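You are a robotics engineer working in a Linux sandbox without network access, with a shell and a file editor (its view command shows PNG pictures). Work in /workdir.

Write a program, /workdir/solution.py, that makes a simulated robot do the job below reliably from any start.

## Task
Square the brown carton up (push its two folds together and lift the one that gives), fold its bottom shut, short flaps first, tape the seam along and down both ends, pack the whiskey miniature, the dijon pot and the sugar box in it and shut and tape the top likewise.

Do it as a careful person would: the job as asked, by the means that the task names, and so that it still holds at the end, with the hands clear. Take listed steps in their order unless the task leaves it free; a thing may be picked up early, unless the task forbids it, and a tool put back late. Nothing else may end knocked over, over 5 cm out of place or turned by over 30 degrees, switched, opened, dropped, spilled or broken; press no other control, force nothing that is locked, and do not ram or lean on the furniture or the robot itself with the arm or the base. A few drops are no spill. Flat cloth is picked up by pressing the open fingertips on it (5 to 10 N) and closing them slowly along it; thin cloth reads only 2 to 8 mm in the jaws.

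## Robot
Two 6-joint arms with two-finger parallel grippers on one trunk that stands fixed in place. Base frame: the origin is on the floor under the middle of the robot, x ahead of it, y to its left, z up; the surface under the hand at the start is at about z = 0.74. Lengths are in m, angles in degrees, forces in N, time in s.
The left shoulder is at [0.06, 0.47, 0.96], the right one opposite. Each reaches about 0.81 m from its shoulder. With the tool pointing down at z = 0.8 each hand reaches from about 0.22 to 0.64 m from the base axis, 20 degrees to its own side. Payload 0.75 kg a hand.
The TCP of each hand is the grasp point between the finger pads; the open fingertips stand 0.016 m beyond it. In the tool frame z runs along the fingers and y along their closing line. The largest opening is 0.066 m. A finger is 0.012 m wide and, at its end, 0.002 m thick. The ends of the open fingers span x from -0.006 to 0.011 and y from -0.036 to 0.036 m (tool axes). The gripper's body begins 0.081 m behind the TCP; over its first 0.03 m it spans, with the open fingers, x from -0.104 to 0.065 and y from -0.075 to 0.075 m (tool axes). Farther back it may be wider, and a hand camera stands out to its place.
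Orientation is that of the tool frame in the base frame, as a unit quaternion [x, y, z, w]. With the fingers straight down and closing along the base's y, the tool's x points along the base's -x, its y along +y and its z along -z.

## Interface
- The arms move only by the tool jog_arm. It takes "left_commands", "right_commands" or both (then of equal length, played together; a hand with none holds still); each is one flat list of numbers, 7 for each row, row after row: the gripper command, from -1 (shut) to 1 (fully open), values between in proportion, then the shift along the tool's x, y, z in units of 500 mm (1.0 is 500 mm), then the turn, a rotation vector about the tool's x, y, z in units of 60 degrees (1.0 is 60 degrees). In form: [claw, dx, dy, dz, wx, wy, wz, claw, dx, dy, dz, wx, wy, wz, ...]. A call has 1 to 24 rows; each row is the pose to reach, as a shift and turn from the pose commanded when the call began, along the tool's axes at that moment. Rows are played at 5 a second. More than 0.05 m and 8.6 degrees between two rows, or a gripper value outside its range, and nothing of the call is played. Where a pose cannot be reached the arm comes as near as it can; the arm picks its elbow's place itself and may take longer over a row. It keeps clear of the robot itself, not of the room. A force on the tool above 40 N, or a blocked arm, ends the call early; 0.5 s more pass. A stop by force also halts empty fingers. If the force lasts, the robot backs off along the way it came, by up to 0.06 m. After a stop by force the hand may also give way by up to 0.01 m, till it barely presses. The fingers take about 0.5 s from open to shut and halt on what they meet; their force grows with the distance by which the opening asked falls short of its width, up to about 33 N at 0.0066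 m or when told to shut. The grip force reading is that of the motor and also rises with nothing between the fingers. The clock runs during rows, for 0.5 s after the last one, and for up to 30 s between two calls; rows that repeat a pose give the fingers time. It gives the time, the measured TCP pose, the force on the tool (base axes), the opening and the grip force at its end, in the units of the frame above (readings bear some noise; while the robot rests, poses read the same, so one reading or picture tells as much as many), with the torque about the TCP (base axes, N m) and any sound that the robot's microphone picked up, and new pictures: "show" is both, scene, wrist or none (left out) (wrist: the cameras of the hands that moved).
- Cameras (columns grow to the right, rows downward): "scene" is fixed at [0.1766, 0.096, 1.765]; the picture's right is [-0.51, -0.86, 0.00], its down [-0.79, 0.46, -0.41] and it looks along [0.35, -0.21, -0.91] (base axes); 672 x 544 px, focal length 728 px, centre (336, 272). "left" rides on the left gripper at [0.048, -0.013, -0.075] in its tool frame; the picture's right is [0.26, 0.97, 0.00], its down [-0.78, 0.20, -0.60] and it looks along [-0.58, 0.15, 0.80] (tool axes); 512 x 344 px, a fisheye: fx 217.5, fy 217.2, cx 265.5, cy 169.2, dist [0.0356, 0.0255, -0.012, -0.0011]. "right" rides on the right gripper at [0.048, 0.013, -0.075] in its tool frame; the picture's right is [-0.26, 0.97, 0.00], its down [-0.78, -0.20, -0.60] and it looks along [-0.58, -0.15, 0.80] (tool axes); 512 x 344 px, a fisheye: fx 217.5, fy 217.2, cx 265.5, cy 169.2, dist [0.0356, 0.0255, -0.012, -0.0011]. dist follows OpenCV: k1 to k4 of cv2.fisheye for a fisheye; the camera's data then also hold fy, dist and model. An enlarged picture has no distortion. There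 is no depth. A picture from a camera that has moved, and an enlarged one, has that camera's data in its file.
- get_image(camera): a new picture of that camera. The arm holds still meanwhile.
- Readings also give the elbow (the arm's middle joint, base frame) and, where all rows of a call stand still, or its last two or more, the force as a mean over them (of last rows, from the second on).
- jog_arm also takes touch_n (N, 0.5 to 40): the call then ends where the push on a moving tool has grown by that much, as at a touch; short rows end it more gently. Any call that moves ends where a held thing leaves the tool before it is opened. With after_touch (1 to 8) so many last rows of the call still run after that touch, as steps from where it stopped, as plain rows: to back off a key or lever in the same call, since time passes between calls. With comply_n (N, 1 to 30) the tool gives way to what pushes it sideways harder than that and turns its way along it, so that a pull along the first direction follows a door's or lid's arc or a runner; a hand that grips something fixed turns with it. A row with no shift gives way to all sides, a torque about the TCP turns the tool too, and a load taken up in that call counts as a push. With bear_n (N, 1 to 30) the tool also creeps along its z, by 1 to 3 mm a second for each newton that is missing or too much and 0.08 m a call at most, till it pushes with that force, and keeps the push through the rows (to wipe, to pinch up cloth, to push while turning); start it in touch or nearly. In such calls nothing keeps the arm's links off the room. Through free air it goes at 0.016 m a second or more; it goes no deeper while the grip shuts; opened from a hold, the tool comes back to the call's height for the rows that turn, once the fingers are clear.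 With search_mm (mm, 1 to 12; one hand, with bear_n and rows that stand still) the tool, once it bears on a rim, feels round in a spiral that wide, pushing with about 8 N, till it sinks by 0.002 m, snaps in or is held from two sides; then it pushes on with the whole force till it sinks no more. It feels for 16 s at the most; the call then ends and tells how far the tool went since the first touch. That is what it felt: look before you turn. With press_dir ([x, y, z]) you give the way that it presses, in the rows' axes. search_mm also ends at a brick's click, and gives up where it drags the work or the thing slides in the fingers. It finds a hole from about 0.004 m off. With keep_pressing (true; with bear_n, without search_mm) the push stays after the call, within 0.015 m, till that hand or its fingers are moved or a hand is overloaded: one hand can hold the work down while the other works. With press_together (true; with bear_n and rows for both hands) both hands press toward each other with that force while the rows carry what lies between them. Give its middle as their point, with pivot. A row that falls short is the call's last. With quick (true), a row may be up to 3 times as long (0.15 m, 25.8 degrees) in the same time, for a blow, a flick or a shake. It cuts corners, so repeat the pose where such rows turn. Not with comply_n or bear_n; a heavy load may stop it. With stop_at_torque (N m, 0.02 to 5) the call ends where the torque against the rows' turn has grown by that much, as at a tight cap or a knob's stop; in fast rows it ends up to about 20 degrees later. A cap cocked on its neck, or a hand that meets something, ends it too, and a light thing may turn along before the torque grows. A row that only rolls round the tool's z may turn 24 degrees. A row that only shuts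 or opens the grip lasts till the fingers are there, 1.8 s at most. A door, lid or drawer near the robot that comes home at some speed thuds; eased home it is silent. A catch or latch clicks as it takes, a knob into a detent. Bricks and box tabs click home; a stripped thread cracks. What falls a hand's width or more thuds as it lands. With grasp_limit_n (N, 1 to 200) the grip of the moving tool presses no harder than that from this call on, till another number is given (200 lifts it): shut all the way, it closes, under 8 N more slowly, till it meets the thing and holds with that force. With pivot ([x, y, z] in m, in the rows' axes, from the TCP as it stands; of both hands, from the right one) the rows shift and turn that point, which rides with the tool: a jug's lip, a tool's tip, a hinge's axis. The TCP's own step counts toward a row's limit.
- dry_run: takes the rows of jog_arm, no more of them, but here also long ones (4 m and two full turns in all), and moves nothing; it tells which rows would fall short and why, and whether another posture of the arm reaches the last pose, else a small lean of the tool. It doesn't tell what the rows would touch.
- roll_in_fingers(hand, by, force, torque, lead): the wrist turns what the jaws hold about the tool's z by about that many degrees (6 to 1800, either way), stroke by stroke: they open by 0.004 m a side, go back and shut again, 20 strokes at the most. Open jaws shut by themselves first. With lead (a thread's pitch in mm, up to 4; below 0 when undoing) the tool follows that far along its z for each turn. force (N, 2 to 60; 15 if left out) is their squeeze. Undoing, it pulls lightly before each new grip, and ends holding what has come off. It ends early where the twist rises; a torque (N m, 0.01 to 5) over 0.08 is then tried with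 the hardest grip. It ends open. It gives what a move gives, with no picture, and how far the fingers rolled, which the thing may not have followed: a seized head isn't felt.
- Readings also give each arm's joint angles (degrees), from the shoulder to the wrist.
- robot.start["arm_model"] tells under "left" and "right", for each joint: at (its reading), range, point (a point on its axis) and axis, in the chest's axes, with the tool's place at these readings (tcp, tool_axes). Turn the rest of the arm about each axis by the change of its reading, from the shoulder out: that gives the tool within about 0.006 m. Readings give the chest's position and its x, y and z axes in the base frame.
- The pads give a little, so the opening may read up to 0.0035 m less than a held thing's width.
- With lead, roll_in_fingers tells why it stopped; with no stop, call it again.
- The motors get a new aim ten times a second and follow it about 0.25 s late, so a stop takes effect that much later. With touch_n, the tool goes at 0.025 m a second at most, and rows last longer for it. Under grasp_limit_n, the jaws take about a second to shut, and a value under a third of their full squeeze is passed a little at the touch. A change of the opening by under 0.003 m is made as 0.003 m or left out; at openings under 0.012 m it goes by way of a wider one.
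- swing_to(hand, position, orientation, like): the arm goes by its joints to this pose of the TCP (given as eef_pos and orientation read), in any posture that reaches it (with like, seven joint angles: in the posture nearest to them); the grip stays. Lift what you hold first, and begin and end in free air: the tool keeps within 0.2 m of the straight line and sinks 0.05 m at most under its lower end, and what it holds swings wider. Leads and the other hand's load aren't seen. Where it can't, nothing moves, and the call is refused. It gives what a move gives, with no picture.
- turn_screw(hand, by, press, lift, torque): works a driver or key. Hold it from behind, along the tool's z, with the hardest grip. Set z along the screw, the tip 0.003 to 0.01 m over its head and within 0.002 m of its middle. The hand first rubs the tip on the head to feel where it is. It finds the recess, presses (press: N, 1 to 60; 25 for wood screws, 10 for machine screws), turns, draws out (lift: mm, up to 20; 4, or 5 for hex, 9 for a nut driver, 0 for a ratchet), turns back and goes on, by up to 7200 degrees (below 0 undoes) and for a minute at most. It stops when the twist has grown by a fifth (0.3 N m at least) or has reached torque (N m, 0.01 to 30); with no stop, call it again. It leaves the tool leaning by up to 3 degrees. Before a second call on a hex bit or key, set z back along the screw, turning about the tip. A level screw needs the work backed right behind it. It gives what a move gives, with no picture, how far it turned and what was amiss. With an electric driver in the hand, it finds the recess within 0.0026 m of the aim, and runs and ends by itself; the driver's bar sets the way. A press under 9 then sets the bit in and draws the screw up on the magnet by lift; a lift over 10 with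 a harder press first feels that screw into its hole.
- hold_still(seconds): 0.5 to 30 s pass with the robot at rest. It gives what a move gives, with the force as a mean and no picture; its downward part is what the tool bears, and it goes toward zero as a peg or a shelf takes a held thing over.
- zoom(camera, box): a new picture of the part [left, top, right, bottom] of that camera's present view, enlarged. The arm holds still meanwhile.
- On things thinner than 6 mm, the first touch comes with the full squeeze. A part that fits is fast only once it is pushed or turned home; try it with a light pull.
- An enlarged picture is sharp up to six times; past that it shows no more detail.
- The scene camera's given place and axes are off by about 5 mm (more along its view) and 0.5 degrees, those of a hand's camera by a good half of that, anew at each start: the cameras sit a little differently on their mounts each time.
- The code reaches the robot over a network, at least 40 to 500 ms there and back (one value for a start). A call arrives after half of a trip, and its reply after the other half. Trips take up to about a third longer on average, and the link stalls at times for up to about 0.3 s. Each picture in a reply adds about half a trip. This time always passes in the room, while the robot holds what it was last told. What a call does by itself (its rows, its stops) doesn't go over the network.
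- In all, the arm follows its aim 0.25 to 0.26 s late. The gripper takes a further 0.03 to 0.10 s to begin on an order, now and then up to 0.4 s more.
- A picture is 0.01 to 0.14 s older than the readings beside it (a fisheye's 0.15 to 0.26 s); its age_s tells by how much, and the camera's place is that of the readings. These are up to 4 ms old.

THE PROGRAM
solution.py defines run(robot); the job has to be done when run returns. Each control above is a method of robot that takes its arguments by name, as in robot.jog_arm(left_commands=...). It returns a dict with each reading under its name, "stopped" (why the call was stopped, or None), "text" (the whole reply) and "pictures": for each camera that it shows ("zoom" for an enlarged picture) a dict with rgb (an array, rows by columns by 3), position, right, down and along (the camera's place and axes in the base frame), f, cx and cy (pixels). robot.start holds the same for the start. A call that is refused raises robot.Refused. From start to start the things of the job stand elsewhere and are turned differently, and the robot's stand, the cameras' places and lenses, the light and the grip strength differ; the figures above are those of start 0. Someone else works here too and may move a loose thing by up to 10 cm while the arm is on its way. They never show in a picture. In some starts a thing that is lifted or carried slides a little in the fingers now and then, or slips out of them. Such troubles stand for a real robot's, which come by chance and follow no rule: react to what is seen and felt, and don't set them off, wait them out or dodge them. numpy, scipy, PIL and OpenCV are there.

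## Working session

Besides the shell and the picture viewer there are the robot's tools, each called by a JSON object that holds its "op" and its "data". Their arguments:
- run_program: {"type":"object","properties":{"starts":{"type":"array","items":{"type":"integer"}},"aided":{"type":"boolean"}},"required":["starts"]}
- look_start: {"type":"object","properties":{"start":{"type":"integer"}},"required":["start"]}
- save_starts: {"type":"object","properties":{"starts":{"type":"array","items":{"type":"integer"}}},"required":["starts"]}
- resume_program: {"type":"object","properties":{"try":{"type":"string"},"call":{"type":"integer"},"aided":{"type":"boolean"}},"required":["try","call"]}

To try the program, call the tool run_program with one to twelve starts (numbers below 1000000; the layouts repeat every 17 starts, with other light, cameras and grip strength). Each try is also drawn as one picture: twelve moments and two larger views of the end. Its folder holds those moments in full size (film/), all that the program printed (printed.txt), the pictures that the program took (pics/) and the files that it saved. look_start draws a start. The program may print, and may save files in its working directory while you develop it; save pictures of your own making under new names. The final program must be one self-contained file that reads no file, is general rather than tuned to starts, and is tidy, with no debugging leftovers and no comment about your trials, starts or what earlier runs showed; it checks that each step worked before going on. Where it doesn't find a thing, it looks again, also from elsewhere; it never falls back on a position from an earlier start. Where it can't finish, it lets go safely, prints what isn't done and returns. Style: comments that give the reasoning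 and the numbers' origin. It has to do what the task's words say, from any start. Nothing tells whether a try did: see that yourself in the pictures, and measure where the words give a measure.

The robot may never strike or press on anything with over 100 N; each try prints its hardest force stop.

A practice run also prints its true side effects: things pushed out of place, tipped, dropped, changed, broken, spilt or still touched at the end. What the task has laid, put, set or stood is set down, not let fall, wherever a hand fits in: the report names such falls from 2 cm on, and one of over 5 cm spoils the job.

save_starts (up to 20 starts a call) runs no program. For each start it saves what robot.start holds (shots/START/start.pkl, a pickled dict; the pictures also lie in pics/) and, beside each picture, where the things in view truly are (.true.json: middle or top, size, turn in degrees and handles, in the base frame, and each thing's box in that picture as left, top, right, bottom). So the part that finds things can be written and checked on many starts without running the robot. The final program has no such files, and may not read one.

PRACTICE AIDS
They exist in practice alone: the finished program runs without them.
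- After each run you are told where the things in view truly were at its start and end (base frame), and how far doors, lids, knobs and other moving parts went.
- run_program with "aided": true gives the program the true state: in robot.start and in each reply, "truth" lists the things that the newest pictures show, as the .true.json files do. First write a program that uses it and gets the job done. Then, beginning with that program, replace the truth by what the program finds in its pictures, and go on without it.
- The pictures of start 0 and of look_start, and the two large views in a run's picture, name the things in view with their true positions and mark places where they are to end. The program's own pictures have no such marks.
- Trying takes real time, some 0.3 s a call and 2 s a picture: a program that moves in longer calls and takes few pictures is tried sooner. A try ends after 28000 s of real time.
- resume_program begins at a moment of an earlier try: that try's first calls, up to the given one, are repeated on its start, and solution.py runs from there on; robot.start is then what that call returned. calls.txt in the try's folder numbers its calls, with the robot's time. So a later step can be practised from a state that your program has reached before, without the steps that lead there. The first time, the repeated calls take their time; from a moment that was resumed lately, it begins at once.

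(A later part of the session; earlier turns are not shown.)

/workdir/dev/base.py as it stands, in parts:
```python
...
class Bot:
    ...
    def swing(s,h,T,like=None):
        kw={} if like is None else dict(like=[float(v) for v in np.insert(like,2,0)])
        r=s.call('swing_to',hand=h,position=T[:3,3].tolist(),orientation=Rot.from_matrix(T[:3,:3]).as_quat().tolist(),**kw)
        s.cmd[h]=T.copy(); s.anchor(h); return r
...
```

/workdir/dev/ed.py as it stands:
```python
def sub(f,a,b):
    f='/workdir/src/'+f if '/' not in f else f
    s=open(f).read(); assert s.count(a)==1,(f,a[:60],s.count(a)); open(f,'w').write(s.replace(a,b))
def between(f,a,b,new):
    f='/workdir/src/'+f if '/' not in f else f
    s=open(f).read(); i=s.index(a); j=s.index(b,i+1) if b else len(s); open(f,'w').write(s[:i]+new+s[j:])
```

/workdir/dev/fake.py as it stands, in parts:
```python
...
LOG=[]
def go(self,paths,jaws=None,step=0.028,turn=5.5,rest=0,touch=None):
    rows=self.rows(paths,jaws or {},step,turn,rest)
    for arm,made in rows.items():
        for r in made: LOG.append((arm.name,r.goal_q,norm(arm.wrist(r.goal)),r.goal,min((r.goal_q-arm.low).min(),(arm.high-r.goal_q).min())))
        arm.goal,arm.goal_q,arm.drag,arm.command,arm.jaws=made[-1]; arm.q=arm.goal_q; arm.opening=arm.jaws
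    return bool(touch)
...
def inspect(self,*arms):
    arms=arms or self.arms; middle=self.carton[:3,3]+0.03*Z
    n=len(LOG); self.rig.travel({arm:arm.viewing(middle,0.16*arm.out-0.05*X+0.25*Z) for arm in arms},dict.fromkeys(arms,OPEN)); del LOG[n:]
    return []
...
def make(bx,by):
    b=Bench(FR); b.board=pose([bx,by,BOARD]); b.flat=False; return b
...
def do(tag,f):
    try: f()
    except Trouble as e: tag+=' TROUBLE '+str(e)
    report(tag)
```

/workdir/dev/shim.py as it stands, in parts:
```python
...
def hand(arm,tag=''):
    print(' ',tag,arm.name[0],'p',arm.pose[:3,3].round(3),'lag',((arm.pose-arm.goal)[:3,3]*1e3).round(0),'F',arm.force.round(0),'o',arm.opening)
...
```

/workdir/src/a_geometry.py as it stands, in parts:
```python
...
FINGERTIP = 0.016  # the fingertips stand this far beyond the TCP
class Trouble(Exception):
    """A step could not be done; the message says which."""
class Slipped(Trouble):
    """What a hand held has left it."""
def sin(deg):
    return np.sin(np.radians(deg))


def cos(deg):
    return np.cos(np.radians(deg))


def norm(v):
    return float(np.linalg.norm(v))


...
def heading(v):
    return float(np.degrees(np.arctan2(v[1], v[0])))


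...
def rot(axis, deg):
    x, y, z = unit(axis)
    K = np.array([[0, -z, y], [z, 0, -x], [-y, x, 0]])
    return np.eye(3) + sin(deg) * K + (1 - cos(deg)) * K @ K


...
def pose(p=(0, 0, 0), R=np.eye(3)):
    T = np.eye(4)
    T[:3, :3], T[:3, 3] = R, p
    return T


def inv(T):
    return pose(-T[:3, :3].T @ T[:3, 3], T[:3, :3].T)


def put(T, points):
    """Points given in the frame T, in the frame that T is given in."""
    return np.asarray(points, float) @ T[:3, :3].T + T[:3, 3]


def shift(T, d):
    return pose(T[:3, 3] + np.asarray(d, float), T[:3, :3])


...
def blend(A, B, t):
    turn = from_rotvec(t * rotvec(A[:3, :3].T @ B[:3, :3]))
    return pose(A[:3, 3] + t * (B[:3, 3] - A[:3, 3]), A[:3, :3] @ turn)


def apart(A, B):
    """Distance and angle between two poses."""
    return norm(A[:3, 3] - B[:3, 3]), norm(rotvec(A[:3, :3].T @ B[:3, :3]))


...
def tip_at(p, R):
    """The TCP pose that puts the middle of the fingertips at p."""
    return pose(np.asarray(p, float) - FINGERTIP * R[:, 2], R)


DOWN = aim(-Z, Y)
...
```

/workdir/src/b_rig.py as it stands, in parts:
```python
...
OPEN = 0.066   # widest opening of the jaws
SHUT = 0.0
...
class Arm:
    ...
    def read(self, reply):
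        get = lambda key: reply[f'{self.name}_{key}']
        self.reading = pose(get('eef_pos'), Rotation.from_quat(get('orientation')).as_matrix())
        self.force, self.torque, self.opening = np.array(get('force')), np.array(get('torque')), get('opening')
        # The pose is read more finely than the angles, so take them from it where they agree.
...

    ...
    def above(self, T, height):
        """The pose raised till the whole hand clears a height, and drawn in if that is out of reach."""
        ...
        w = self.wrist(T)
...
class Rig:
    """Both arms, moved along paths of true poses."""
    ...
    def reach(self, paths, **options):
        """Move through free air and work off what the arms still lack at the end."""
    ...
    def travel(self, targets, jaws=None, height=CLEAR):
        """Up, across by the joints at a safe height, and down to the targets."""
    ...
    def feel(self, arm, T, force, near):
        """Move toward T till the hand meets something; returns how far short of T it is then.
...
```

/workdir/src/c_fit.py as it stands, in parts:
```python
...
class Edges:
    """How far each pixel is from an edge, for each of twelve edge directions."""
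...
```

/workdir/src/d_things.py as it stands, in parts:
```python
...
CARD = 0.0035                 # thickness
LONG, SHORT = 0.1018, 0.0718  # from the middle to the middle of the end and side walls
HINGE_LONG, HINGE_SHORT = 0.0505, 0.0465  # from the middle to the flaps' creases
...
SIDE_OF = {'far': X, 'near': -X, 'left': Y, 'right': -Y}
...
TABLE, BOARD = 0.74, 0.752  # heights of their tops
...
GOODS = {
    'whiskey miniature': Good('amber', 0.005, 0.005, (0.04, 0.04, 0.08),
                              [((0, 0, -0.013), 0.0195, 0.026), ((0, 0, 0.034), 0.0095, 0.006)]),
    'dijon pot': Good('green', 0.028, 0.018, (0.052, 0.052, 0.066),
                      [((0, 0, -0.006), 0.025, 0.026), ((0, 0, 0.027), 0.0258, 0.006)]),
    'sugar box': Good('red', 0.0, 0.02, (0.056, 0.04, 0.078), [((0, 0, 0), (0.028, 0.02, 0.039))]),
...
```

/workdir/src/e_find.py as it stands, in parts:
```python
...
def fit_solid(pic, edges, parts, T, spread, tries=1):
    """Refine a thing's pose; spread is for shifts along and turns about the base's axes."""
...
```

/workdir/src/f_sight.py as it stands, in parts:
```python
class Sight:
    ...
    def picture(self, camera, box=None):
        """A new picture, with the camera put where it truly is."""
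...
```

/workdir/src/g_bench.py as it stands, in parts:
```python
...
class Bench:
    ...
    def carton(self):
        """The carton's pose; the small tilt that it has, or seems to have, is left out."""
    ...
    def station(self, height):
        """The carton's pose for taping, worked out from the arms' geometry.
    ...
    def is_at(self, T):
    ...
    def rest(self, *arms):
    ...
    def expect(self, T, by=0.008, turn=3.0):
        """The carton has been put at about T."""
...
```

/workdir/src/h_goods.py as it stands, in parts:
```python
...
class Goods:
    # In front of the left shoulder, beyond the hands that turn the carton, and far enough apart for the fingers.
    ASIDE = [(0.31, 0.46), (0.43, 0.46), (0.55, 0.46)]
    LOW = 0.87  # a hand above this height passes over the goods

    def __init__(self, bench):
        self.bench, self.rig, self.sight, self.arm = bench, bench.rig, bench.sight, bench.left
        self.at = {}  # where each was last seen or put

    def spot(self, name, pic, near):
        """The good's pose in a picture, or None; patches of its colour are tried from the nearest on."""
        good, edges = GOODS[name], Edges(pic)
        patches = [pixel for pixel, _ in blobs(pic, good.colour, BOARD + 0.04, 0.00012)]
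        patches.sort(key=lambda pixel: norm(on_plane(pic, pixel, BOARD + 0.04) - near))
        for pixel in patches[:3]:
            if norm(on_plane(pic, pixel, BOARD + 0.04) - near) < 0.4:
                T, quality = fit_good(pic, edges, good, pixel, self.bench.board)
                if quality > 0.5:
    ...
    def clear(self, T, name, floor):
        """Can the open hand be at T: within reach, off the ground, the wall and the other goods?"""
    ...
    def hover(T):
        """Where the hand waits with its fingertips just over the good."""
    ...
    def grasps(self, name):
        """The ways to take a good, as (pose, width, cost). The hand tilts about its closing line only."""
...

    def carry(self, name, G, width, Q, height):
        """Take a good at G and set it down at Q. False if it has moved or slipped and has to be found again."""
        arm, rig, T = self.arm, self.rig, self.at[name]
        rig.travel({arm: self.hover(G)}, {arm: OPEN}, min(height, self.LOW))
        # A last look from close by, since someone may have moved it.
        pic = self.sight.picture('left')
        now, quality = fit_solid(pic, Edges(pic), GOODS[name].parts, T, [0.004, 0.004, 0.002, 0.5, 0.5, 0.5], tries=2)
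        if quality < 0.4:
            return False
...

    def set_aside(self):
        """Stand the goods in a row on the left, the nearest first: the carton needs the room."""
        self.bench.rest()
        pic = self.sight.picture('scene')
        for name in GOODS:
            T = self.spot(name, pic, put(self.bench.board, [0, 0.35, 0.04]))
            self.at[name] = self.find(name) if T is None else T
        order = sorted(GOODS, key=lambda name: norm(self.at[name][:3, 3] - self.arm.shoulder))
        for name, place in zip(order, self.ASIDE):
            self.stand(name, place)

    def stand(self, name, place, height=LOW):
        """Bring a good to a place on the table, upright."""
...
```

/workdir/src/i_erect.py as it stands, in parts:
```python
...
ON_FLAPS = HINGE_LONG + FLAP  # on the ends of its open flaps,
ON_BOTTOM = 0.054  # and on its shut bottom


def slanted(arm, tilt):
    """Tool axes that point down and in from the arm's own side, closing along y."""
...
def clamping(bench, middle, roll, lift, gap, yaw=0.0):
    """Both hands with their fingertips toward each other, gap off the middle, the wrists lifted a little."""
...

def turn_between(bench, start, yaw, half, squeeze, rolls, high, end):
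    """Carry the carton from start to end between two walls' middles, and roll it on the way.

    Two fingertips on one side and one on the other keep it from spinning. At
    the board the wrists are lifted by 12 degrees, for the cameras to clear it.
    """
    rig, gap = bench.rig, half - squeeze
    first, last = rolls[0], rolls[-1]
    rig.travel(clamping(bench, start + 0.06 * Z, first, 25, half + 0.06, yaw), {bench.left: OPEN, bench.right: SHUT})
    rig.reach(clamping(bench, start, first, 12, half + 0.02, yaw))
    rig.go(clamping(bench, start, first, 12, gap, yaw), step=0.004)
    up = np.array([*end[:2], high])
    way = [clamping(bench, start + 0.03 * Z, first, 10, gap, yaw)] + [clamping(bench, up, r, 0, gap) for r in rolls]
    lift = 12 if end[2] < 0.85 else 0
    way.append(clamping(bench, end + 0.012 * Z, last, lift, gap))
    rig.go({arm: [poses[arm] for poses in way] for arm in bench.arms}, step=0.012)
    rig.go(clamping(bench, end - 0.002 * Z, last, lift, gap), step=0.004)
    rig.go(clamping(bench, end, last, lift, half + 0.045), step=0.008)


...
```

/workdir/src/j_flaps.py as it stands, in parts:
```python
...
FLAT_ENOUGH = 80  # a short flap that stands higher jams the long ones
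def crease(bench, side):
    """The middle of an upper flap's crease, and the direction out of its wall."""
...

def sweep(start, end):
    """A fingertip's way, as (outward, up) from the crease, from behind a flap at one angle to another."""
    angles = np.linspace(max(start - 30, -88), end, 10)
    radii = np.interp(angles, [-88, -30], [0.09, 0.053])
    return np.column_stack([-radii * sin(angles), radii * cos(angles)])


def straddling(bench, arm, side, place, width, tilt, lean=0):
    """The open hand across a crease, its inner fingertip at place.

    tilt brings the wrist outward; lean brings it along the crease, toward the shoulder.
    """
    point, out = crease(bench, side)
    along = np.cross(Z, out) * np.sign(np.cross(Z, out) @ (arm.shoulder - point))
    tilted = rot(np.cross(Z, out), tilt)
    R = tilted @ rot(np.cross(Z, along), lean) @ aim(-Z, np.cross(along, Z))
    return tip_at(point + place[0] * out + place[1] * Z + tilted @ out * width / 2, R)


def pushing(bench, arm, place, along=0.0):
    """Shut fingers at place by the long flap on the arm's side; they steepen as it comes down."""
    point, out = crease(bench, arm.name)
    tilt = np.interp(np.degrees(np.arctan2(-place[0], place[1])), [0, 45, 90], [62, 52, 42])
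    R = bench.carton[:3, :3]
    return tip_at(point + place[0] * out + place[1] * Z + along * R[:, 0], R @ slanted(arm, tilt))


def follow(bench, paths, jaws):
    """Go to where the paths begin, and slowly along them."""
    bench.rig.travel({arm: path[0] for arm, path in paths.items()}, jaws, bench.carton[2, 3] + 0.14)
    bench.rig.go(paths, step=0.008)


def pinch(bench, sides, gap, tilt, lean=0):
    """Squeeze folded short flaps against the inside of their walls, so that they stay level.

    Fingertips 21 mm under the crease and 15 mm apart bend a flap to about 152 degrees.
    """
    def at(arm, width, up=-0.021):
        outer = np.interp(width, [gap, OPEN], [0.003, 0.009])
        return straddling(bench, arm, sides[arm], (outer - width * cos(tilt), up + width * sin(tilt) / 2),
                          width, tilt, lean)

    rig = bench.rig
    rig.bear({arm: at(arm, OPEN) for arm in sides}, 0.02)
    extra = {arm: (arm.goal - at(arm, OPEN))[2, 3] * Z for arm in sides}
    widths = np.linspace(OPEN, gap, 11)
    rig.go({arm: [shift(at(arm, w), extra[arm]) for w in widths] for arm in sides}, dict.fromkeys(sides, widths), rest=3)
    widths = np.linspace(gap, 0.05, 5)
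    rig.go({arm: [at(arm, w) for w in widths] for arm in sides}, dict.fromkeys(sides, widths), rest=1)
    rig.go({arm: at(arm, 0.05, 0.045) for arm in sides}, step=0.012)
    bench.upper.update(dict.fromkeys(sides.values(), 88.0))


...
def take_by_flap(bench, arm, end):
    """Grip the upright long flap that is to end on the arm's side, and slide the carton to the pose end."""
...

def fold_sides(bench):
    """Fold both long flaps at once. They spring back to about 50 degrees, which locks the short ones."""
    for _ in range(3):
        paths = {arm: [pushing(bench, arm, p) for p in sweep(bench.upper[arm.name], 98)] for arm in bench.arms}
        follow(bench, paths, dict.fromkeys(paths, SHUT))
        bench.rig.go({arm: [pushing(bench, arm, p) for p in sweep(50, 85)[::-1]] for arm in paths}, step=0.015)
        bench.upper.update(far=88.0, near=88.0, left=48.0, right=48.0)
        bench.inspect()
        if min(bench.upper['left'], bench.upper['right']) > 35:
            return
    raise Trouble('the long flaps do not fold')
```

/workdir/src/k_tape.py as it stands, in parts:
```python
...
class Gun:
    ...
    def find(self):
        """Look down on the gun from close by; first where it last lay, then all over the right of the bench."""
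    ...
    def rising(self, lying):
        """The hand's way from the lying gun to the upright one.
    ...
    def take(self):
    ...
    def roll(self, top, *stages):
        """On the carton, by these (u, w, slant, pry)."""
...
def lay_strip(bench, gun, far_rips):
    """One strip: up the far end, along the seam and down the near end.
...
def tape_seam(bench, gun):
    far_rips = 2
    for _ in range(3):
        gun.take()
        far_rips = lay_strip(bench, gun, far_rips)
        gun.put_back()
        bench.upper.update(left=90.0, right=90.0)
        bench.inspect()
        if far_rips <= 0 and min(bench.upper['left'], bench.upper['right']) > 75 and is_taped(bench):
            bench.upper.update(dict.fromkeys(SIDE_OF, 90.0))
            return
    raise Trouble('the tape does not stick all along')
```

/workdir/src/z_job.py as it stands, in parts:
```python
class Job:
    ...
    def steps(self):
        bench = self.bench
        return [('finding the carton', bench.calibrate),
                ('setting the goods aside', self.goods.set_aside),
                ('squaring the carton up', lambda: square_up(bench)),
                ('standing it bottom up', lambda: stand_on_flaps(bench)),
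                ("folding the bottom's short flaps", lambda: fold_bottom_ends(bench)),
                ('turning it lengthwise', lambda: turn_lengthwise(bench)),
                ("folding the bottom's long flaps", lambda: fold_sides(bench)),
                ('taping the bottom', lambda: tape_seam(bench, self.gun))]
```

View /workdir/v/a.png

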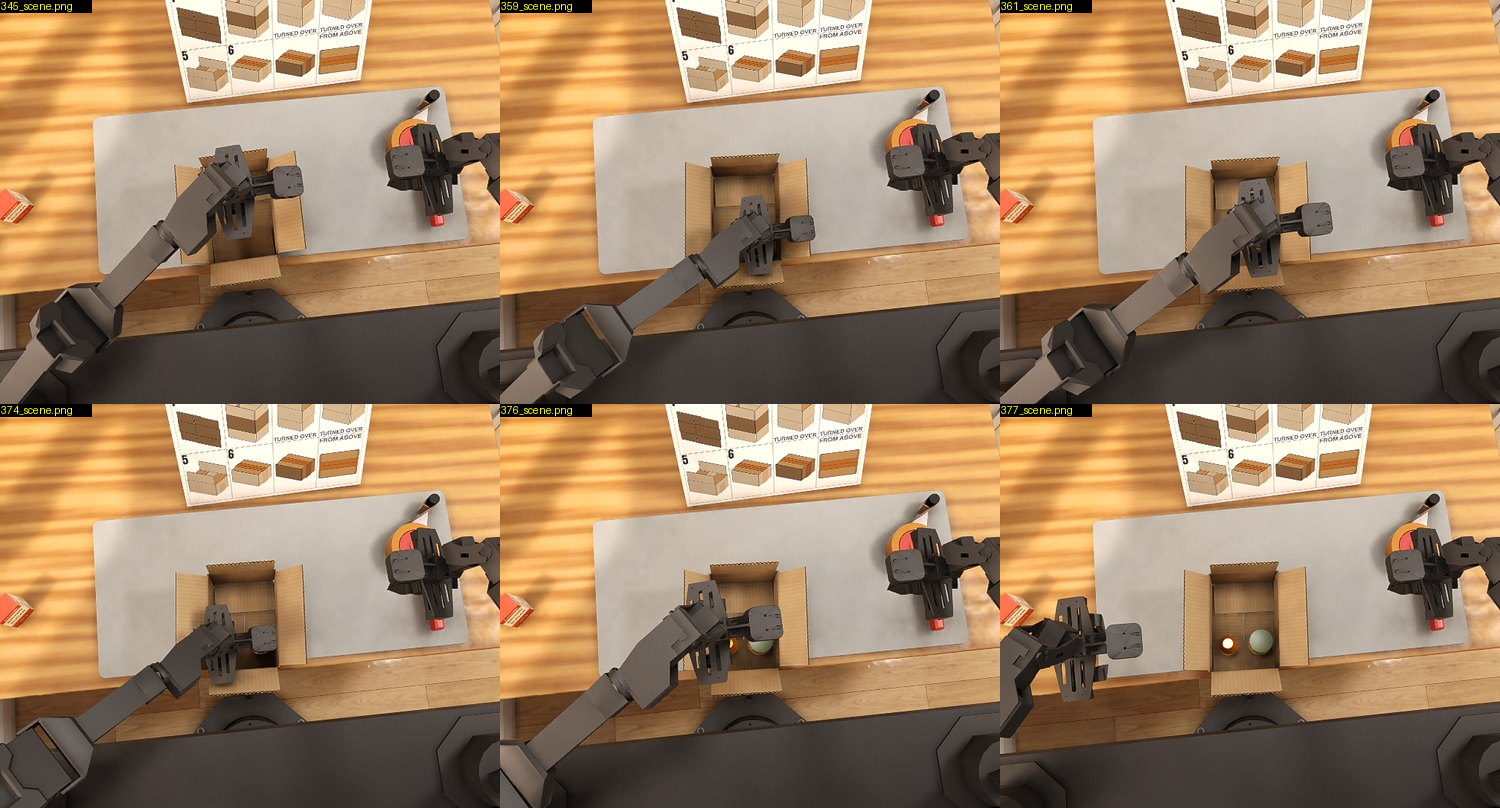

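```bash
cd /workdir
sed -n 45,200p src/e_find.py; cat dev/fake.py dev/t15.py
```

```text
    mask = cv2.morphologyEx(colours(pic)[colour].astype(np.uint8), cv2.MORPH_CLOSE, np.ones((5, 5), np.uint8))
    _, _, stats, middles = cv2.connectedComponentsWithStats(mask)
    found = []
    for pixel, count in zip(middles[1:], stats[1:, cv2.CC_STAT_AREA]):
        area = count * (norm(on_plane(pic, pixel, height) - pic['position']) / pic['f'])**2
        if count > 12 and area > least:
            found.append((pixel, area))
    return sorted(found, key=lambda f: -f[1])


def fit_solid(pic, edges, parts, T, spread, tries=1):
    """Refine a thing's pose; spread is for shifts along and turns about the base's axes."""
    def placed(x):
        return twist(x, T[:3, 3]) @ T

    def model(x, hide):
        return (pic, *solid_wire(placed(x), parts, pic['position'], hide))

    blur = max(3.0, 0.7 * spread[0] * pic['f'] / norm(T[:3, 3] - pic['position']))
    x, quality = fit(edges, model, np.zeros(6), spread, blur, tries)
    return placed(x), quality


def past_rim(board, p):
    """How far a place lies outside the board; below zero on it."""
    return (np.abs(put(inv(board), p))[:2] - BOARD_HALF).max()


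def fit_good(pic, edges, good, pixel, board):
    """The pose, standing or lying, that best explains a patch of a good's colour, and how well."""
    sizes = np.array(good.size)
    square = sizes[0] != sizes[1]
    rests = [rot(Z, a) for a in (range(0, 180, 30) if square else [0])]
    rests += [rot(Z, a) @ rot(X, 90) for a in range(0, 180 if square else 360, 30)]
    rests += [rot(Z, a) @ rot(Y, 90) for a in (range(0, 180, 30) if square else [])]
    mask = colours(pic)[good.colour]
    best = (-1.0, None, 0.0)
    for R in rests:
        standing, half = R[2, 2] > 0.9, np.abs(R[2]) @ sizes / 2
        mark = good.mark * R[:, 2] + (0.6 * half * Z if square else 0)
        past = past_rim(board, on_plane(pic, pixel, BOARD + half + mark[2]) - mark)
        floor = np.interp(past, [-0.008, 0.012], [BOARD, TABLE])
        start = pose(on_plane(pic, pixel, floor + half + mark[2]) - mark, R)
        lean = 8 if -0.005 < past < 0.035 else 0.5  # it may lean on the board's rim
        T, quality = fit_solid(pic, edges, good.parts, start,
                               [0.009, 0.009, 0.003, lean, lean, 0 if standing and not square else 15])
        # The outline has to enclose the colour; and things mostly stand.
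        outline = project(pic, solid_wire(T, good.parts, pic['position'], False)[0])
        inner = cv2.fillConvexPoly(np.zeros(mask.shape, np.uint8), cv2.convexHull(outline.astype(np.int32)), 1)
        around = cv2.dilate(inner, np.ones((21, 21), np.uint8))
        quality *= (mask & (inner > 0)).sum() / max(1, (mask & (around > 0)).sum())
        best = max(best, (quality + 0.05 * standing, T, quality), key=lambda b: b[0])
    return best[1], best[2]


def find_gun(pic):
    """The lying tape gun by its red hub and red handle: its pose and the match, or None."""
    height = BOARD + GUN_HALF_WIDTH
    reds = blobs(pic, 'red', height + 0.02, 0.0008)[:4]
    edges, best = Edges(pic), None
    for hub, area in reds:
        for handle, _ in reds:
            a, b = on_plane(pic, hub, height + 0.025), on_plane(pic, handle, height + 0.008)
            if 0.003 < area < 0.007 and 0.08 < norm(a - b) < 0.16:
                R = rot(Z, heading(a - b) - heading(HUB - HANDLE))
                start = pose([*(a - R @ HUB)[:2], height], R)
                found = fit_solid(pic, edges, GUN, start, [0.007, 0.007, 0.002, 0.5, 0.5, 4], tries=2)
                best = found if best is None or found[1] > best[1] else best
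    return best
"""kinematic dry run of steps: no robot, no vision"""
import glob,pickle,sys
for f in sorted(glob.glob('/workdir/src/*.py')): exec(compile(open(f).read(),f,'exec'))
np.set_printoptions(precision=3,suppress=True,linewidth=170)
START=pickle.load(open('/workdir/shots/1/start.pkl','rb'))
class FR: start=START
LOG=[]
def go(self,paths,jaws=None,step=0.028,turn=5.5,rest=0,touch=None):
    rows=self.rows(paths,jaws or {},step,turn,rest)
    for arm,made in rows.items():
        for r in made: LOG.append((arm.name,r.goal_q,norm(arm.wrist(r.goal)),r.goal,min((r.goal_q-arm.low).min(),(arm.high-r.goal_q).min())))
        arm.goal,arm.goal_q,arm.drag,arm.command,arm.jaws=made[-1]; arm.q=arm.goal_q; arm.opening=arm.jaws
    return bool(touch)
Rig.go=go
def inspect(self,*arms):
    arms=arms or self.arms; middle=self.carton[:3,3]+0.03*Z
    n=len(LOG); self.rig.travel({arm:arm.viewing(middle,0.16*arm.out-0.05*X+0.25*Z) for arm in arms},dict.fromkeys(arms,OPEN)); del LOG[n:]
    return []
Bench.inspect=inspect
def make(bx,by):
    b=Bench(FR); b.board=pose([bx,by,BOARD]); b.flat=False; return b
def report(tag):
    out=tag
    for h in ('left','right'):
        L=[l for l in LOG if l[0]==h]
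        if not L: continue
        q=np.array([l[1] for l in L]); k=max(L,key=lambda l:l[2])
        out+=f"\n   {h[0]} reach {k[2]:.3f} at {k[3][:3,3].round(2)} margin {min(l[4] for l in L):.0f} q "+' '.join(f'{a:.0f}..{b:.0f}' for a,b in zip(q.min(0),q.max(0)))+f" low {min(put(l[3],HULL)[:,2].min() for l in L):.3f}"
    print(out); LOG.clear()
def do(tag,f):
    try: f()
    except Trouble as e: tag+=' TROUBLE '+str(e)
    report(tag)
exec(open('/workdir/dev/fake.py').read())
b=make(0.497,-0.099); g=Goods(b)
def plan(name,p,yaw,place):
    g.at={name:pose([*p,BOARD+GOODS[name].size[2]/2],rot(Z,yaw))}
    for k,n in enumerate(n for n in GOODS if n!=name): g.at[n]=pose([*g.ASIDE[k],0.78])
    g.find=lambda n,h:g.at[n]
    out=[]
    def carry(n,G,w,Q,h): out.append((round(np.degrees(np.arccos(-G[2,2]))),w)); raise Slipped
    g.carry=carry
    try: g.stand(name,place)
    except Slipped: return out[0][0]
    except Trouble: return -1
import time
for name in ('sugar box','dijon pot'):
  for y in (0.024,-0.03):
    t=time.time(); print(name[:5],y,[[plan(name,(x,y),yaw,g.ASIDE[2]) for yaw in ((105,150) if name[0]=='s' else (0,))] for x in (0.58,0.644,0.66)],round(time.time()-t))
```

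```bash
cd /workdir && python3 - <<'EOF'
exec(open('dev/ed.py').read())
# ---- turning and sliding
s=open('src/i_erect.py').read()
a=s.index('def turn_between(')
s=s[:a]+'''def clamp(bench, middle, roll, gap, yaw):
    """Take the carton between two walls. Two fingertips on one side and one on the other keep it from spinning.

    The hands come down clear of flaps that hang outward; at the board, the wrists are
    lifted by 12 degrees for the cameras to clear it.
    """
    rig = bench.rig
    rig.travel(clamping(bench, middle + 0.03 * Z, roll, 25, gap + 0.085, yaw), {bench.left: OPEN, bench.right: SHUT})
    rig.reach(clamping(bench, middle, roll, 12, gap + 0.026, yaw))
    rig.go(clamping(bench, middle, roll, 12, gap, yaw), step=0.004)


def lead(bench, way, step):
    """Move both hands through a list of clampings."""
    bench.rig.go({arm: [poses[arm] for poses in way] for arm in bench.arms}, step=step)


def unclamp(bench, middle, roll, lift, gap, yaw=0.0):
    lead(bench, [clamping(bench, middle, roll, lift, gap + 0.03, yaw),
                 clamping(bench, middle + 0.02 * Z, roll, lift + 10, gap + 0.085, yaw)], 0.01)


def turn_between(bench, start, yaw, gap, rolls, high, end):
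    """Carry the carton from start to end between the hands, and roll it on the way."""
    first, last, lift = rolls[0], rolls[-1], 12 if end[2] < 0.85 else 0
    clamp(bench, start, first, gap, yaw)
    lead(bench, [clamping(bench, start + 0.03 * Z, first, 10, gap, yaw)]
         + [clamping(bench, np.array([*end[:2], high]), roll, 0, gap) for roll in rolls]
         + [clamping(bench, end + 0.012 * Z, last, lift, gap)], 0.012)
    bench.rig.go(clamping(bench, end - 0.002 * Z, last, lift, gap), step=0.004)
    unclamp(bench, end, last, lift, gap)


def stand_on_flaps(bench):
    """Stand the carton on its top flaps, bottom up."""
    B, end = bench.carton, bench.place(-0.04, BOARD + ON_FLAPS)
    turn_between(bench, B[:3, 3], heading(B[:3, 0]) + 90, END_GAP, (0, 30, 60, 90), end[2] + 0.05, end)
    bench.expect(pose(end, rot(Z, -90)))
    bench.inspect()


def turn_over(bench):
    """Turn the carton onto its taped bottom. It is held off its middle, so that the hands end clear of the board."""
    B, end = bench.carton, bench.station(ON_BOTTOM)[:3, 3]
    turn_between(bench, B[:3, 3] - 0.02 * Z, heading(B[:3, 0]), SIDE_GAP, range(180, -1, -30), 0.925, end + 0.02 * Z)
    bench.upper, bench.lower, bench.skew = dict.fromkeys(SIDE_OF, 0.0), 90.0, -bench.skew
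    bench.expect(pose(end))
    bench.inspect()


def bring(bench, end):
    """Slide the standing carton to the pose end, between its long walls."""
    for _ in range(4):
        if bench.is_at(end):
            return
        B = bench.carton
        way = [shift(blend(B, end, t), max(0.0, 0.825 - end[2, 3]) * Z) for t in np.linspace(0, 1, 5)]
        way = [(T[:3, 3], heading(T[:3, 0])) for T in way]
        clamp(bench, way[0][0], 0, SIDE_GAP, way[0][1])
        lead(bench, [clamping(bench, middle, 0, 12, SIDE_GAP, yaw) for middle, yaw in way], 0.006)
        unclamp(bench, way[-1][0], 0, 12, SIDE_GAP, way[-1][1])
        bench.expect(end)
        bench.inspect()
    raise Trouble('the carton does not slide into place')
'''
s=s.replace('''ON_BOTTOM = 0.054  # and on its shut bottom
''','''ON_BOTTOM = 0.054  # and on its shut bottom
# Fingertips aimed this near to the middle, 8 and 5 mm into the walls, hold the carton by its ends or its sides.
END_GAP, SIDE_GAP = LONG + CARD / 2 - 0.008, SHORT + CARD / 2 - 0.005
''')
open('src/i_erect.py','w').write(s)

# ---- flaps
between('src/j_flaps.py','def sweep(','def straddling(','''def sweep(start, end):
    """A fingertip's way, as (outward, up) from the crease, from behind a flap at one angle to another.

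    Under a flap that hangs outward it first has to come in from beyond the edge.
    """
    first = max(start - 30, -88)
    angles = np.array([first, *np.linspace(first, end, 10)])
    radii = np.array([0.09 if start < -20 else 0.053] + [0.053] * 10)
    return np.column_stack([-radii * sin(angles), radii * cos(angles)])


def along_sweep(place, angles, values):
    """A value that changes with the angle at which a place of a sweep lies."""
    return np.interp(heading([place[1], -place[0]]), angles, values)


''')
sub('src/j_flaps.py','''    tilt = np.interp(np.degrees(np.arctan2(-place[0], place[1])), [0, 45, 90], [62, 52, 42])
    R = bench.carton[:3, :3]
''','''    R, tilt = bench.carton[:3, :3], along_sweep(place, [0, 45, 90], [62, 52, 42])
''')
between('src/j_flaps.py','def follow(','def pinch(','''def follow(bench, paths, jaws):
    """Go to where the paths begin, and slowly along them; jaws gives an opening, or one for each pose."""
    bench.rig.travel({arm: path[0] for arm, path in paths.items()},
                     {arm: np.ravel(widths)[0] for arm, widths in jaws.items()}, bench.carton[2, 3] + 0.14)
    bench.rig.go(paths, jaws, step=0.008)


''')
s=open('src/j_flaps.py').read()
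a=s.index('def fold_sides(')
s=s[:a]+'''def fold_side(bench, arms, along=0.0):
    """Push the long flaps on these arms' sides down, and stay on them."""
    paths = {arm: [pushing(bench, arm, p, along) for p in sweep(bench.upper[arm.name], 98)] for arm in arms}
    follow(bench, paths, dict.fromkeys(arms, SHUT))


def let_up(bench):
    """Both hands leave the long flaps, which spring back to about 50 degrees and so lock the short ones."""
    bench.rig.go({arm: [pushing(bench, arm, p, put(inv(bench.carton) @ arm.goal, FINGERTIP * Z)[0])
                        for p in sweep(50, 85)[::-1]] for arm in bench.arms}, step=0.015)
    bench.upper.update(far=88.0, near=88.0, left=48.0, right=48.0)
    bench.inspect()
    return min(bench.upper['left'], bench.upper['right']) > 35


def fold_sides(bench):
    """Fold both long flaps at once."""
    for _ in range(3):
        fold_side(bench, bench.arms)
        if let_up(bench):
            return
    raise Trouble('the long flaps do not fold')


def bend_out(bench, sides, end):
    """Bend upright flaps outward with the flat of the shut fingers, 50 mm from the crease."""
    def at(arm, angle, gap):
        point, out = crease(bench, sides[arm])
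        across = np.eye(3) if sides[arm] == 'near' else rot(Z, 90 * arm.out[1])
        R = bench.carton[:3, :3] @ rot(X, -25 * arm.out[1]) @ across @ DOWN
        aside = 0.02 * arm.out * (sides[arm] == 'near')  # away from the hand that holds the carton
        return tip_at(point + aside + rot(np.cross(Z, out), angle) @ (0.05 * Z - gap * out), R)

    starts = {arm: max(0.0, -bench.upper[side]) for arm, side in sides.items()}
    follow(bench, {arm: [at(arm, start, 0.025)] + [at(arm, a, 0.005) for a in np.linspace(start, end, 9)]
                   for arm, start in starts.items()}, dict.fromkeys(sides, SHUT))
    bench.rig.go({arm: [at(arm, a, 0.008) for a in np.linspace(end, 40, 4)] for arm in sides}, step=0.015)
    bench.upper.update(dict.fromkeys(sides.values(), -0.6 * (end - 18)))


def open_top(bench):
    """Bend the near flap and the long ones out of the way: the hand is wider than the carton."""
    def near_flap():
        take_by_flap(bench, bench.right, bench.station(ON_BOTTOM))
        bend_out(bench, {bench.left: 'near'}, 100)
        bench.rig.grip({bench.right: 0.04})

    def long_flaps():
        bend_out(bench, {arm: arm.name for arm in bench.arms}, 118)

    for bend, sides, enough in ((near_flap, ['near'], -35), (long_flaps, ['left', 'right'], -45)):
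        for _ in range(3):
            bend()
            bench.inspect()
            if max(bench.upper[side] for side in sides) < enough:
                break
        else:
            raise Trouble('the top flaps do not stay open')


def fold_top(bench):
    """Shut the top, short flaps first.

    The goods leave room to pinch only the far flap. The left hand holds the
    near one down till the right long flap is over it.
    """
    rig, left, right = bench.rig, bench.left, bench.right

    def near(place):
        T = straddling(bench, left, 'near', place, 0.04, along_sweep(place, [-30, 60], [25, 0]), 15)
        return shift(T, 0.03 * bench.carton[:3, 1])  # clear of the right long flap

    def far(last_width):
        """The far hand begins narrow and leaning in, for its reach."""
        way = sweep(bench.upper['far'], 85)
        widths = [along_sweep(p, [0, 60], [0.02, last_width]) for p in way]
        return [straddling(bench, right, 'far', p, w, along_sweep(p, [0, 60], [-15, 0]), 20)
                for p, w in zip(way, widths)], widths

    bring(bench, bench.station(ON_BOTTOM))
    path, widths = far(0.02)
    follow(bench, {left: [near(p) for p in sweep(bench.upper['near'], 85)], right: path}, {left: 0.04, right: widths})
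    # The outer fingertip comes to bear next to the crease, with about 15 N; that also holds the carton.
    rig.go({left: near((-0.05, -0.015)), right: shift(right.goal, 0.05 * Z)}, step=0.006)
    bench.upper.update(near=90.0, far=45.0)
    bench.inspect(right)
    for gap in (0.015, 0.014, 0.0125):
        path, widths = far(OPEN)
        follow(bench, {right: path}, {right: widths})
        pinch(bench, {right: 'far'}, gap, 0, 20)
        bench.inspect(right)
        if bench.upper['far'] >= FLAT_ENOUGH:
            break
    else:
        raise Trouble('the far flap does not stay down')
    fold_side(bench, [right], along=0.04)
    rig.by({left: 0.05 * Z}, step=0.008)
    fold_side(bench, [left])
    if not let_up(bench):
        fold_sides(bench)
'''
open('src/j_flaps.py','w').write(s)

# ---- goods
sub('src/h_goods.py','''    LOW = 0.87  # a hand above this height passes over the goods
''','''    LOW = 0.87  # a hand above this height passes over the goods
    HIGH = 0.96  # and above this one, what it carries passes over the carton
    # In the carton: x, y, and how the hand is turned and tilted there. The goods are 11 mm or more from each
    # other and the walls, and out of the far flap's swing. The tilt shortens the reach to the farthest place.
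    SLOTS = {'sugar box': (-0.002, 0.031, -90, 0), 'whiskey miniature': (-0.002, -0.035, -90, -20),
             'dijon pot': (-0.062, 0.0, 0, 0)}
''')
between('src/h_goods.py','    def carry(self','    def set_aside(','''    def confirm(self, name):
        """A look from where the hand is: the good's pose if it is where it was taken to be, or None."""
        pic = self.sight.picture('left')
        T, quality = fit_solid(pic, Edges(pic), GOODS[name].parts, self.at[name],
                               [0.004, 0.004, 0.002, 0.5, 0.5, 0.5], tries=2)
        print('confirm',name[:5],round(quality,2))
        return T if quality > 0.4 else None

    def carry(self, name, G, width, Q, height, descent=0.025):
        """Take a good at G and set it down at Q, feeling its way for the last of the descent.

        False if it has moved or slipped and has to be found again.
        """
        arm, rig, T = self.arm, self.rig, self.at[name]
        rig.travel({arm: self.hover(G)}, {arm: OPEN}, height)
        # A last look from close by, since someone may have moved it.
        now = self.confirm(name)
        if now is None:
            return False
        G = shift(G, (now - T)[:3, 3] * [1, 1, 0])
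        rig.reach({arm: self.hover(G)})
        if rig.feel(arm, G, 12, 0.008) > 0.008:
            rig.go({arm: self.hover(G)})
            return False
        rig.grip({arm: SHUT})
        held = lambda: width - 0.008 < arm.opening < width + 0.005
        if not held():
            rig.grip({arm: OPEN})
            rig.go({arm: self.hover(G)})
            return False
        arm.holding = name
        try:
            # It may have slid down in the fingers, but not by 30 mm: then it is on something, and goes back.
            for place, way in ((Q, descent), (G, 0.025)):
                rig.travel({arm: shift(place, way * Z)}, height=height)
                if not held():
                    raise Slipped(name)
                if rig.feel(arm, shift(place, -0.015 * Z), 5, 0.022) < 0.045:
                    break
        except Slipped:
            self.at[name] = pose([*arm.pose[:2, 3], BOARD + 0.04])
            return False
        finally:
            if not held():
                arm.holding = None
        arm.holding = None
        rig.grip({arm: min(OPEN, arm.opening + 0.012)})
        self.at[name] = arm.pose @ inv(G) @ now
        rig.go({arm: [shift(arm.goal, descent * Z), arm.above(arm.goal, height)]}, step=0.015)
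        return place is Q

''')
s=open('src/h_goods.py').read()
s+='''
    def is_packed(self, T):
        x, y, z = put(inv(self.bench.carton), T[:3, 3])
        return abs(x) < LONG - 0.01 and abs(y) < SHORT - 0.01 and z < 0.01

    def pack(self):
        """Stand the goods in the carton, which is first brought near to the left hand."""
        bench = self.bench
        for name, (x, y, turn, tilt) in self.SLOTS.items():
            good, aside = GOODS[name], self.at[name][:2, 3]
            for _ in range(5):
                bring(bench, pose(bench.place(0.02, BOARD + ON_BOTTOM)))
                T = self.find(name, self.HIGH)
                if self.is_packed(T):
                    break
                # The hand takes it as it will hold it in the carton, a little high, for the rail to clear the flaps.
                slot = bench.carton @ pose([x, y, good.size[2] / 2 - HINGE_SHORT], rot(Z, turn) @ DOWN @ rot(Y, tilt))
                Q = shift(slot, (good.grip + 0.006) * Z)
                ways = [(cost + apart(G, Q)[1] / 4, G, width) for G, width, cost in self.grasps(name)
                        if width == min(good.size) and norm(G[2, :3] - Q[2, :3]) < 0.08]
                if T[2, 2] < 0.8 or not ways:
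                    self.stand(name, aside, self.HIGH)
                    continue
                _, G, width = min(ways, key=lambda way: way[0])
                done = self.carry(name, shift(G, 0.006 * Z), width, Q, self.HIGH, descent=0.11) and self.confirm(name) is not None
                bench.inspect()
                if done and self.is_packed(self.at[name]):
                    break
            else:
                raise Trouble(f'the {name} could not be packed')
'''
open('src/h_goods.py','w').write(s)
sub('src/k_tape.py','''        gun.take()
''','''        bring(bench, bench.station(bench.carton[2, 3] - BOARD))
        gun.take()
''')
sub('src/z_job.py','''tape_seam(bench, self.gun))]''','''tape_seam(bench, self.gun)),
                ('turning the carton over', lambda: turn_over(bench)),
                ('opening its top', lambda: open_top(bench)),
                ('packing the goods', self.goods.pack),
                ('shutting the top', lambda: fold_top(bench)),
                ('taping the top', lambda: tape_seam(bench, self.gun))]''')
EOF
cat > dev/t17.py <<'EOF'
exec(open('/workdir/dev/fake.py').read())
spy_gun=lambda *a:None
import builtins
for bx,by in ((0.347,-0.157),(0.502,-0.31),(0.45,-0.1)):
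    print('=====',bx,by)
    b=make(bx,by); b.rest(); LOG.clear(); b.sight.carton=b.station(ON_FLAPS); b.upper=dict.fromkeys(SIDE_OF,90.0); b.inspect()
    do('flip',lambda:turn_over(b))
    do('open',lambda:open_top(b))
    g=Goods(b); g.at={n:pose([*p,TABLE+GOODS[n].size[2]/2],rot(Z,30)) for n,p in zip(GOODS,g.ASIDE)}
    g.find=lambda n,h:g.at[n]; g.confirm=lambda n:g.at[n]
    _grip=Rig.grip
    def grip(s,j):
        _grip(s,j)
        if j.get(b.left)==SHUT: b.left.opening=W[0]
    _carry=g.carry; W=[0]
    def carry(n,G,w,Q,h,descent=0.025):
        rig=b.rig; a=b.left
        rig.travel({a:g.hover(G)},{a:OPEN},h); rig.go({a:G}); rig.travel({a:shift(Q,descent*Z)},height=h); rig.go({a:Q}); g.at[n]=Q@inv(G)@g.at[n]
        rig.go({a:[shift(a.goal,descent*Z),a.above(a.goal,h)]}); return True
    g.carry=carry
    do('pack',g.pack)
    do('fold',lambda:fold_top(b))
    gun=Gun(b); gun.measure=lambda:None; gun.settle=lambda t:0; gun.find=lambda:pose([bx+0.14,by-0.36,BOARD+0.029])
    def press(top,u,w,s,t): gun.roll(top,(u,w,s,np.sign(u)*29)); b.rig.heard['rip']+=2; return np.sign(u)*29
    gun.press=press
    def tp():
        way=gun.rising(gun.find()); b.rig.travel({b.right:way[0]}); b.rig.go({b.right:way}); LOG.clear(); lay_strip(b,gun,2)
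    do('tape',tp)
    b.rest(); LOG.clear()
EOF
python3 dev/t17.py
```

```text
===== 0.347 -0.157
flip
   l reach 0.527 at [0.36 0.07 1.09] margin 17 q 28..43 2..44 70..127 27..127 47..78 -158..67 low 0.772
   r reach 0.482 at [ 0.36 -0.16  1.09] margin 13 q 13..33 4..40 86..128 29..112 65..79 -162..63 low 0.772
open
   l reach 0.512 at [0.36 0.01 0.96] margin 34 q 43..71 15..28 76..102 10..29 35..66 28..141 low 0.834
   r reach 0.508 at [ 0.37 -0.12  0.96] margin 43 q 33..49 5..27 77..109 0..33 43..79 16..117 low 0.837
pack
   l reach 0.562 at [0.36 0.05 0.98] margin 13 q -15..61 -18..44 55..143 -0..128 34..90 -162..61 low 0.776
   r reach 0.443 at [ 0.36 -0.16  1.02] margin 16 q 13..34 5..42 97..124 31..117 60..73 -159..16 low 0.779
fold
   l reach 0.529 at [ 0.29 -0.02  0.96] margin 12 q 18..89 4..42 70..127 -33..128 29..70 -163..28 low 0.779
   r reach 0.569 at [ 0.5  -0.04  0.97] margin 16 q 12..44 5..47 51..123 8..117 44..74 -159..25 low 0.779
tape
   l reach 0.559 at [ 0.29 -0.05  0.94] margin 22 q 5..79 -26..48 56..109 -45..92 19..98 -31..103 low 0.809
   r reach 0.544 at [ 0.51 -0.03  1.1 ] margin 14 q -24..73 -10..43 63..149 74..155 52..112 -69..87 low 0.890
===== 0.502 -0.31
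flip
   l reach 0.579 at [0.42 0.04 1.09] margin 20 q 26..41 21..50 46..105 27..117 56..87 -147..75 low 0.772
   r reach 0.514 at [ 0.42 -0.18  1.09] margin 21 q 7..26 6..44 75..121 30..105 63..85 -154..64 low 0.772
open
   l reach 0.580 at [ 0.43 -0.02  0.96] margin 26 q 41..62 29..44 45..86 17..28 42..75 29..131 low 0.834
   r reach 0.530 at [ 0.43 -0.14  0.96] margin 39 q 26..42 12..31 69..107 -0..32 43..83 11..121 low 0.837
pack
   l reach 0.590 at [0.42 0.05 0.98] margin 18 q -15..56 -18..52 37..143 -0..107 34..98 -152..56 low 0.776
   r reach 0.478 at [ 0.42 -0.18  1.02] margin 18 q 9..29 9..47 87..121 32..109 61..74 -157..11 low 0.779
fold
   l reach 0.575 at [ 0.36 -0.03  0.96] margin 18 q 16..80 15..52 48..113 -30..107 40..79 -152..29 low 0.779
   r reach 0.582 at [ 0.56 -0.08  0.97] margin 17 q 7..37 12..50 43..121 7..109 43..74 -158..22 low 0.779
tape
   l reach 0.567 at [ 0.35 -0.06  0.94] margin 20 q 5..73 -26..50 53..107 -46..69 29..98 -12..90 low 0.809
   r reach 0.551 at [ 0.57 -0.08  1.1 ] margin 14 q -24..67 -6..45 60..144 74..159 49..112 -69..88 low 0.890
===== 0.45 -0.1
flip
   l reach 0.564 at [0.4  0.05 1.09] margin 22 q 27..41 15..48 54..110 27..119 55..84 -150..72 low 0.772
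   r reach 0.504 at [ 0.4  -0.18  1.09] margin 19 q 9..28 6..42 79..122 30..107 64..83 -156..64 low 0.772
open
   l reach 0.560 at [ 0.41 -0.01  0.96] margin 31 q 41..64 24..39 56..89 16..28 40..72 28..133 low 0.834
   r reach 0.523 at [ 0.41 -0.13  0.96] margin 41 q 28..44 10..29 72..108 -0..32 43..82 12..120 low 0.837
pack
   l reach 0.586 at [0.41 0.05 0.98] margin 20 q -15..57 -18..49 41..143 -0..112 34..97 -155..57 low 0.776
   r reach 0.467 at [ 0.4  -0.18  1.02] margin 18 q 10..31 9..45 90..122 32..111 60..72 -157..12 low 0.779
fold
   l reach 0.561 at [ 0.34 -0.03  0.96] margin 21 q 16..83 12..48 56..117 -32..112 41..76 -154..28 low 0.779
   r reach 0.578 at [ 0.54 -0.07  0.97] margin 17 q 8..39 10..49 46..121 7..111 43..72 -158..23 low 0.779
tape
   l reach 0.564 at [ 0.33 -0.06  0.94] margin 21 q 5..75 -26..49 54..107 -46..75 27..98 -17..94 low 0.809
   r reach 0.548 at [ 0.55 -0.06  1.1 ] margin 14 q -24..69 -8..44 62..146 74..158 50..112 -69..87 low 0.890
```

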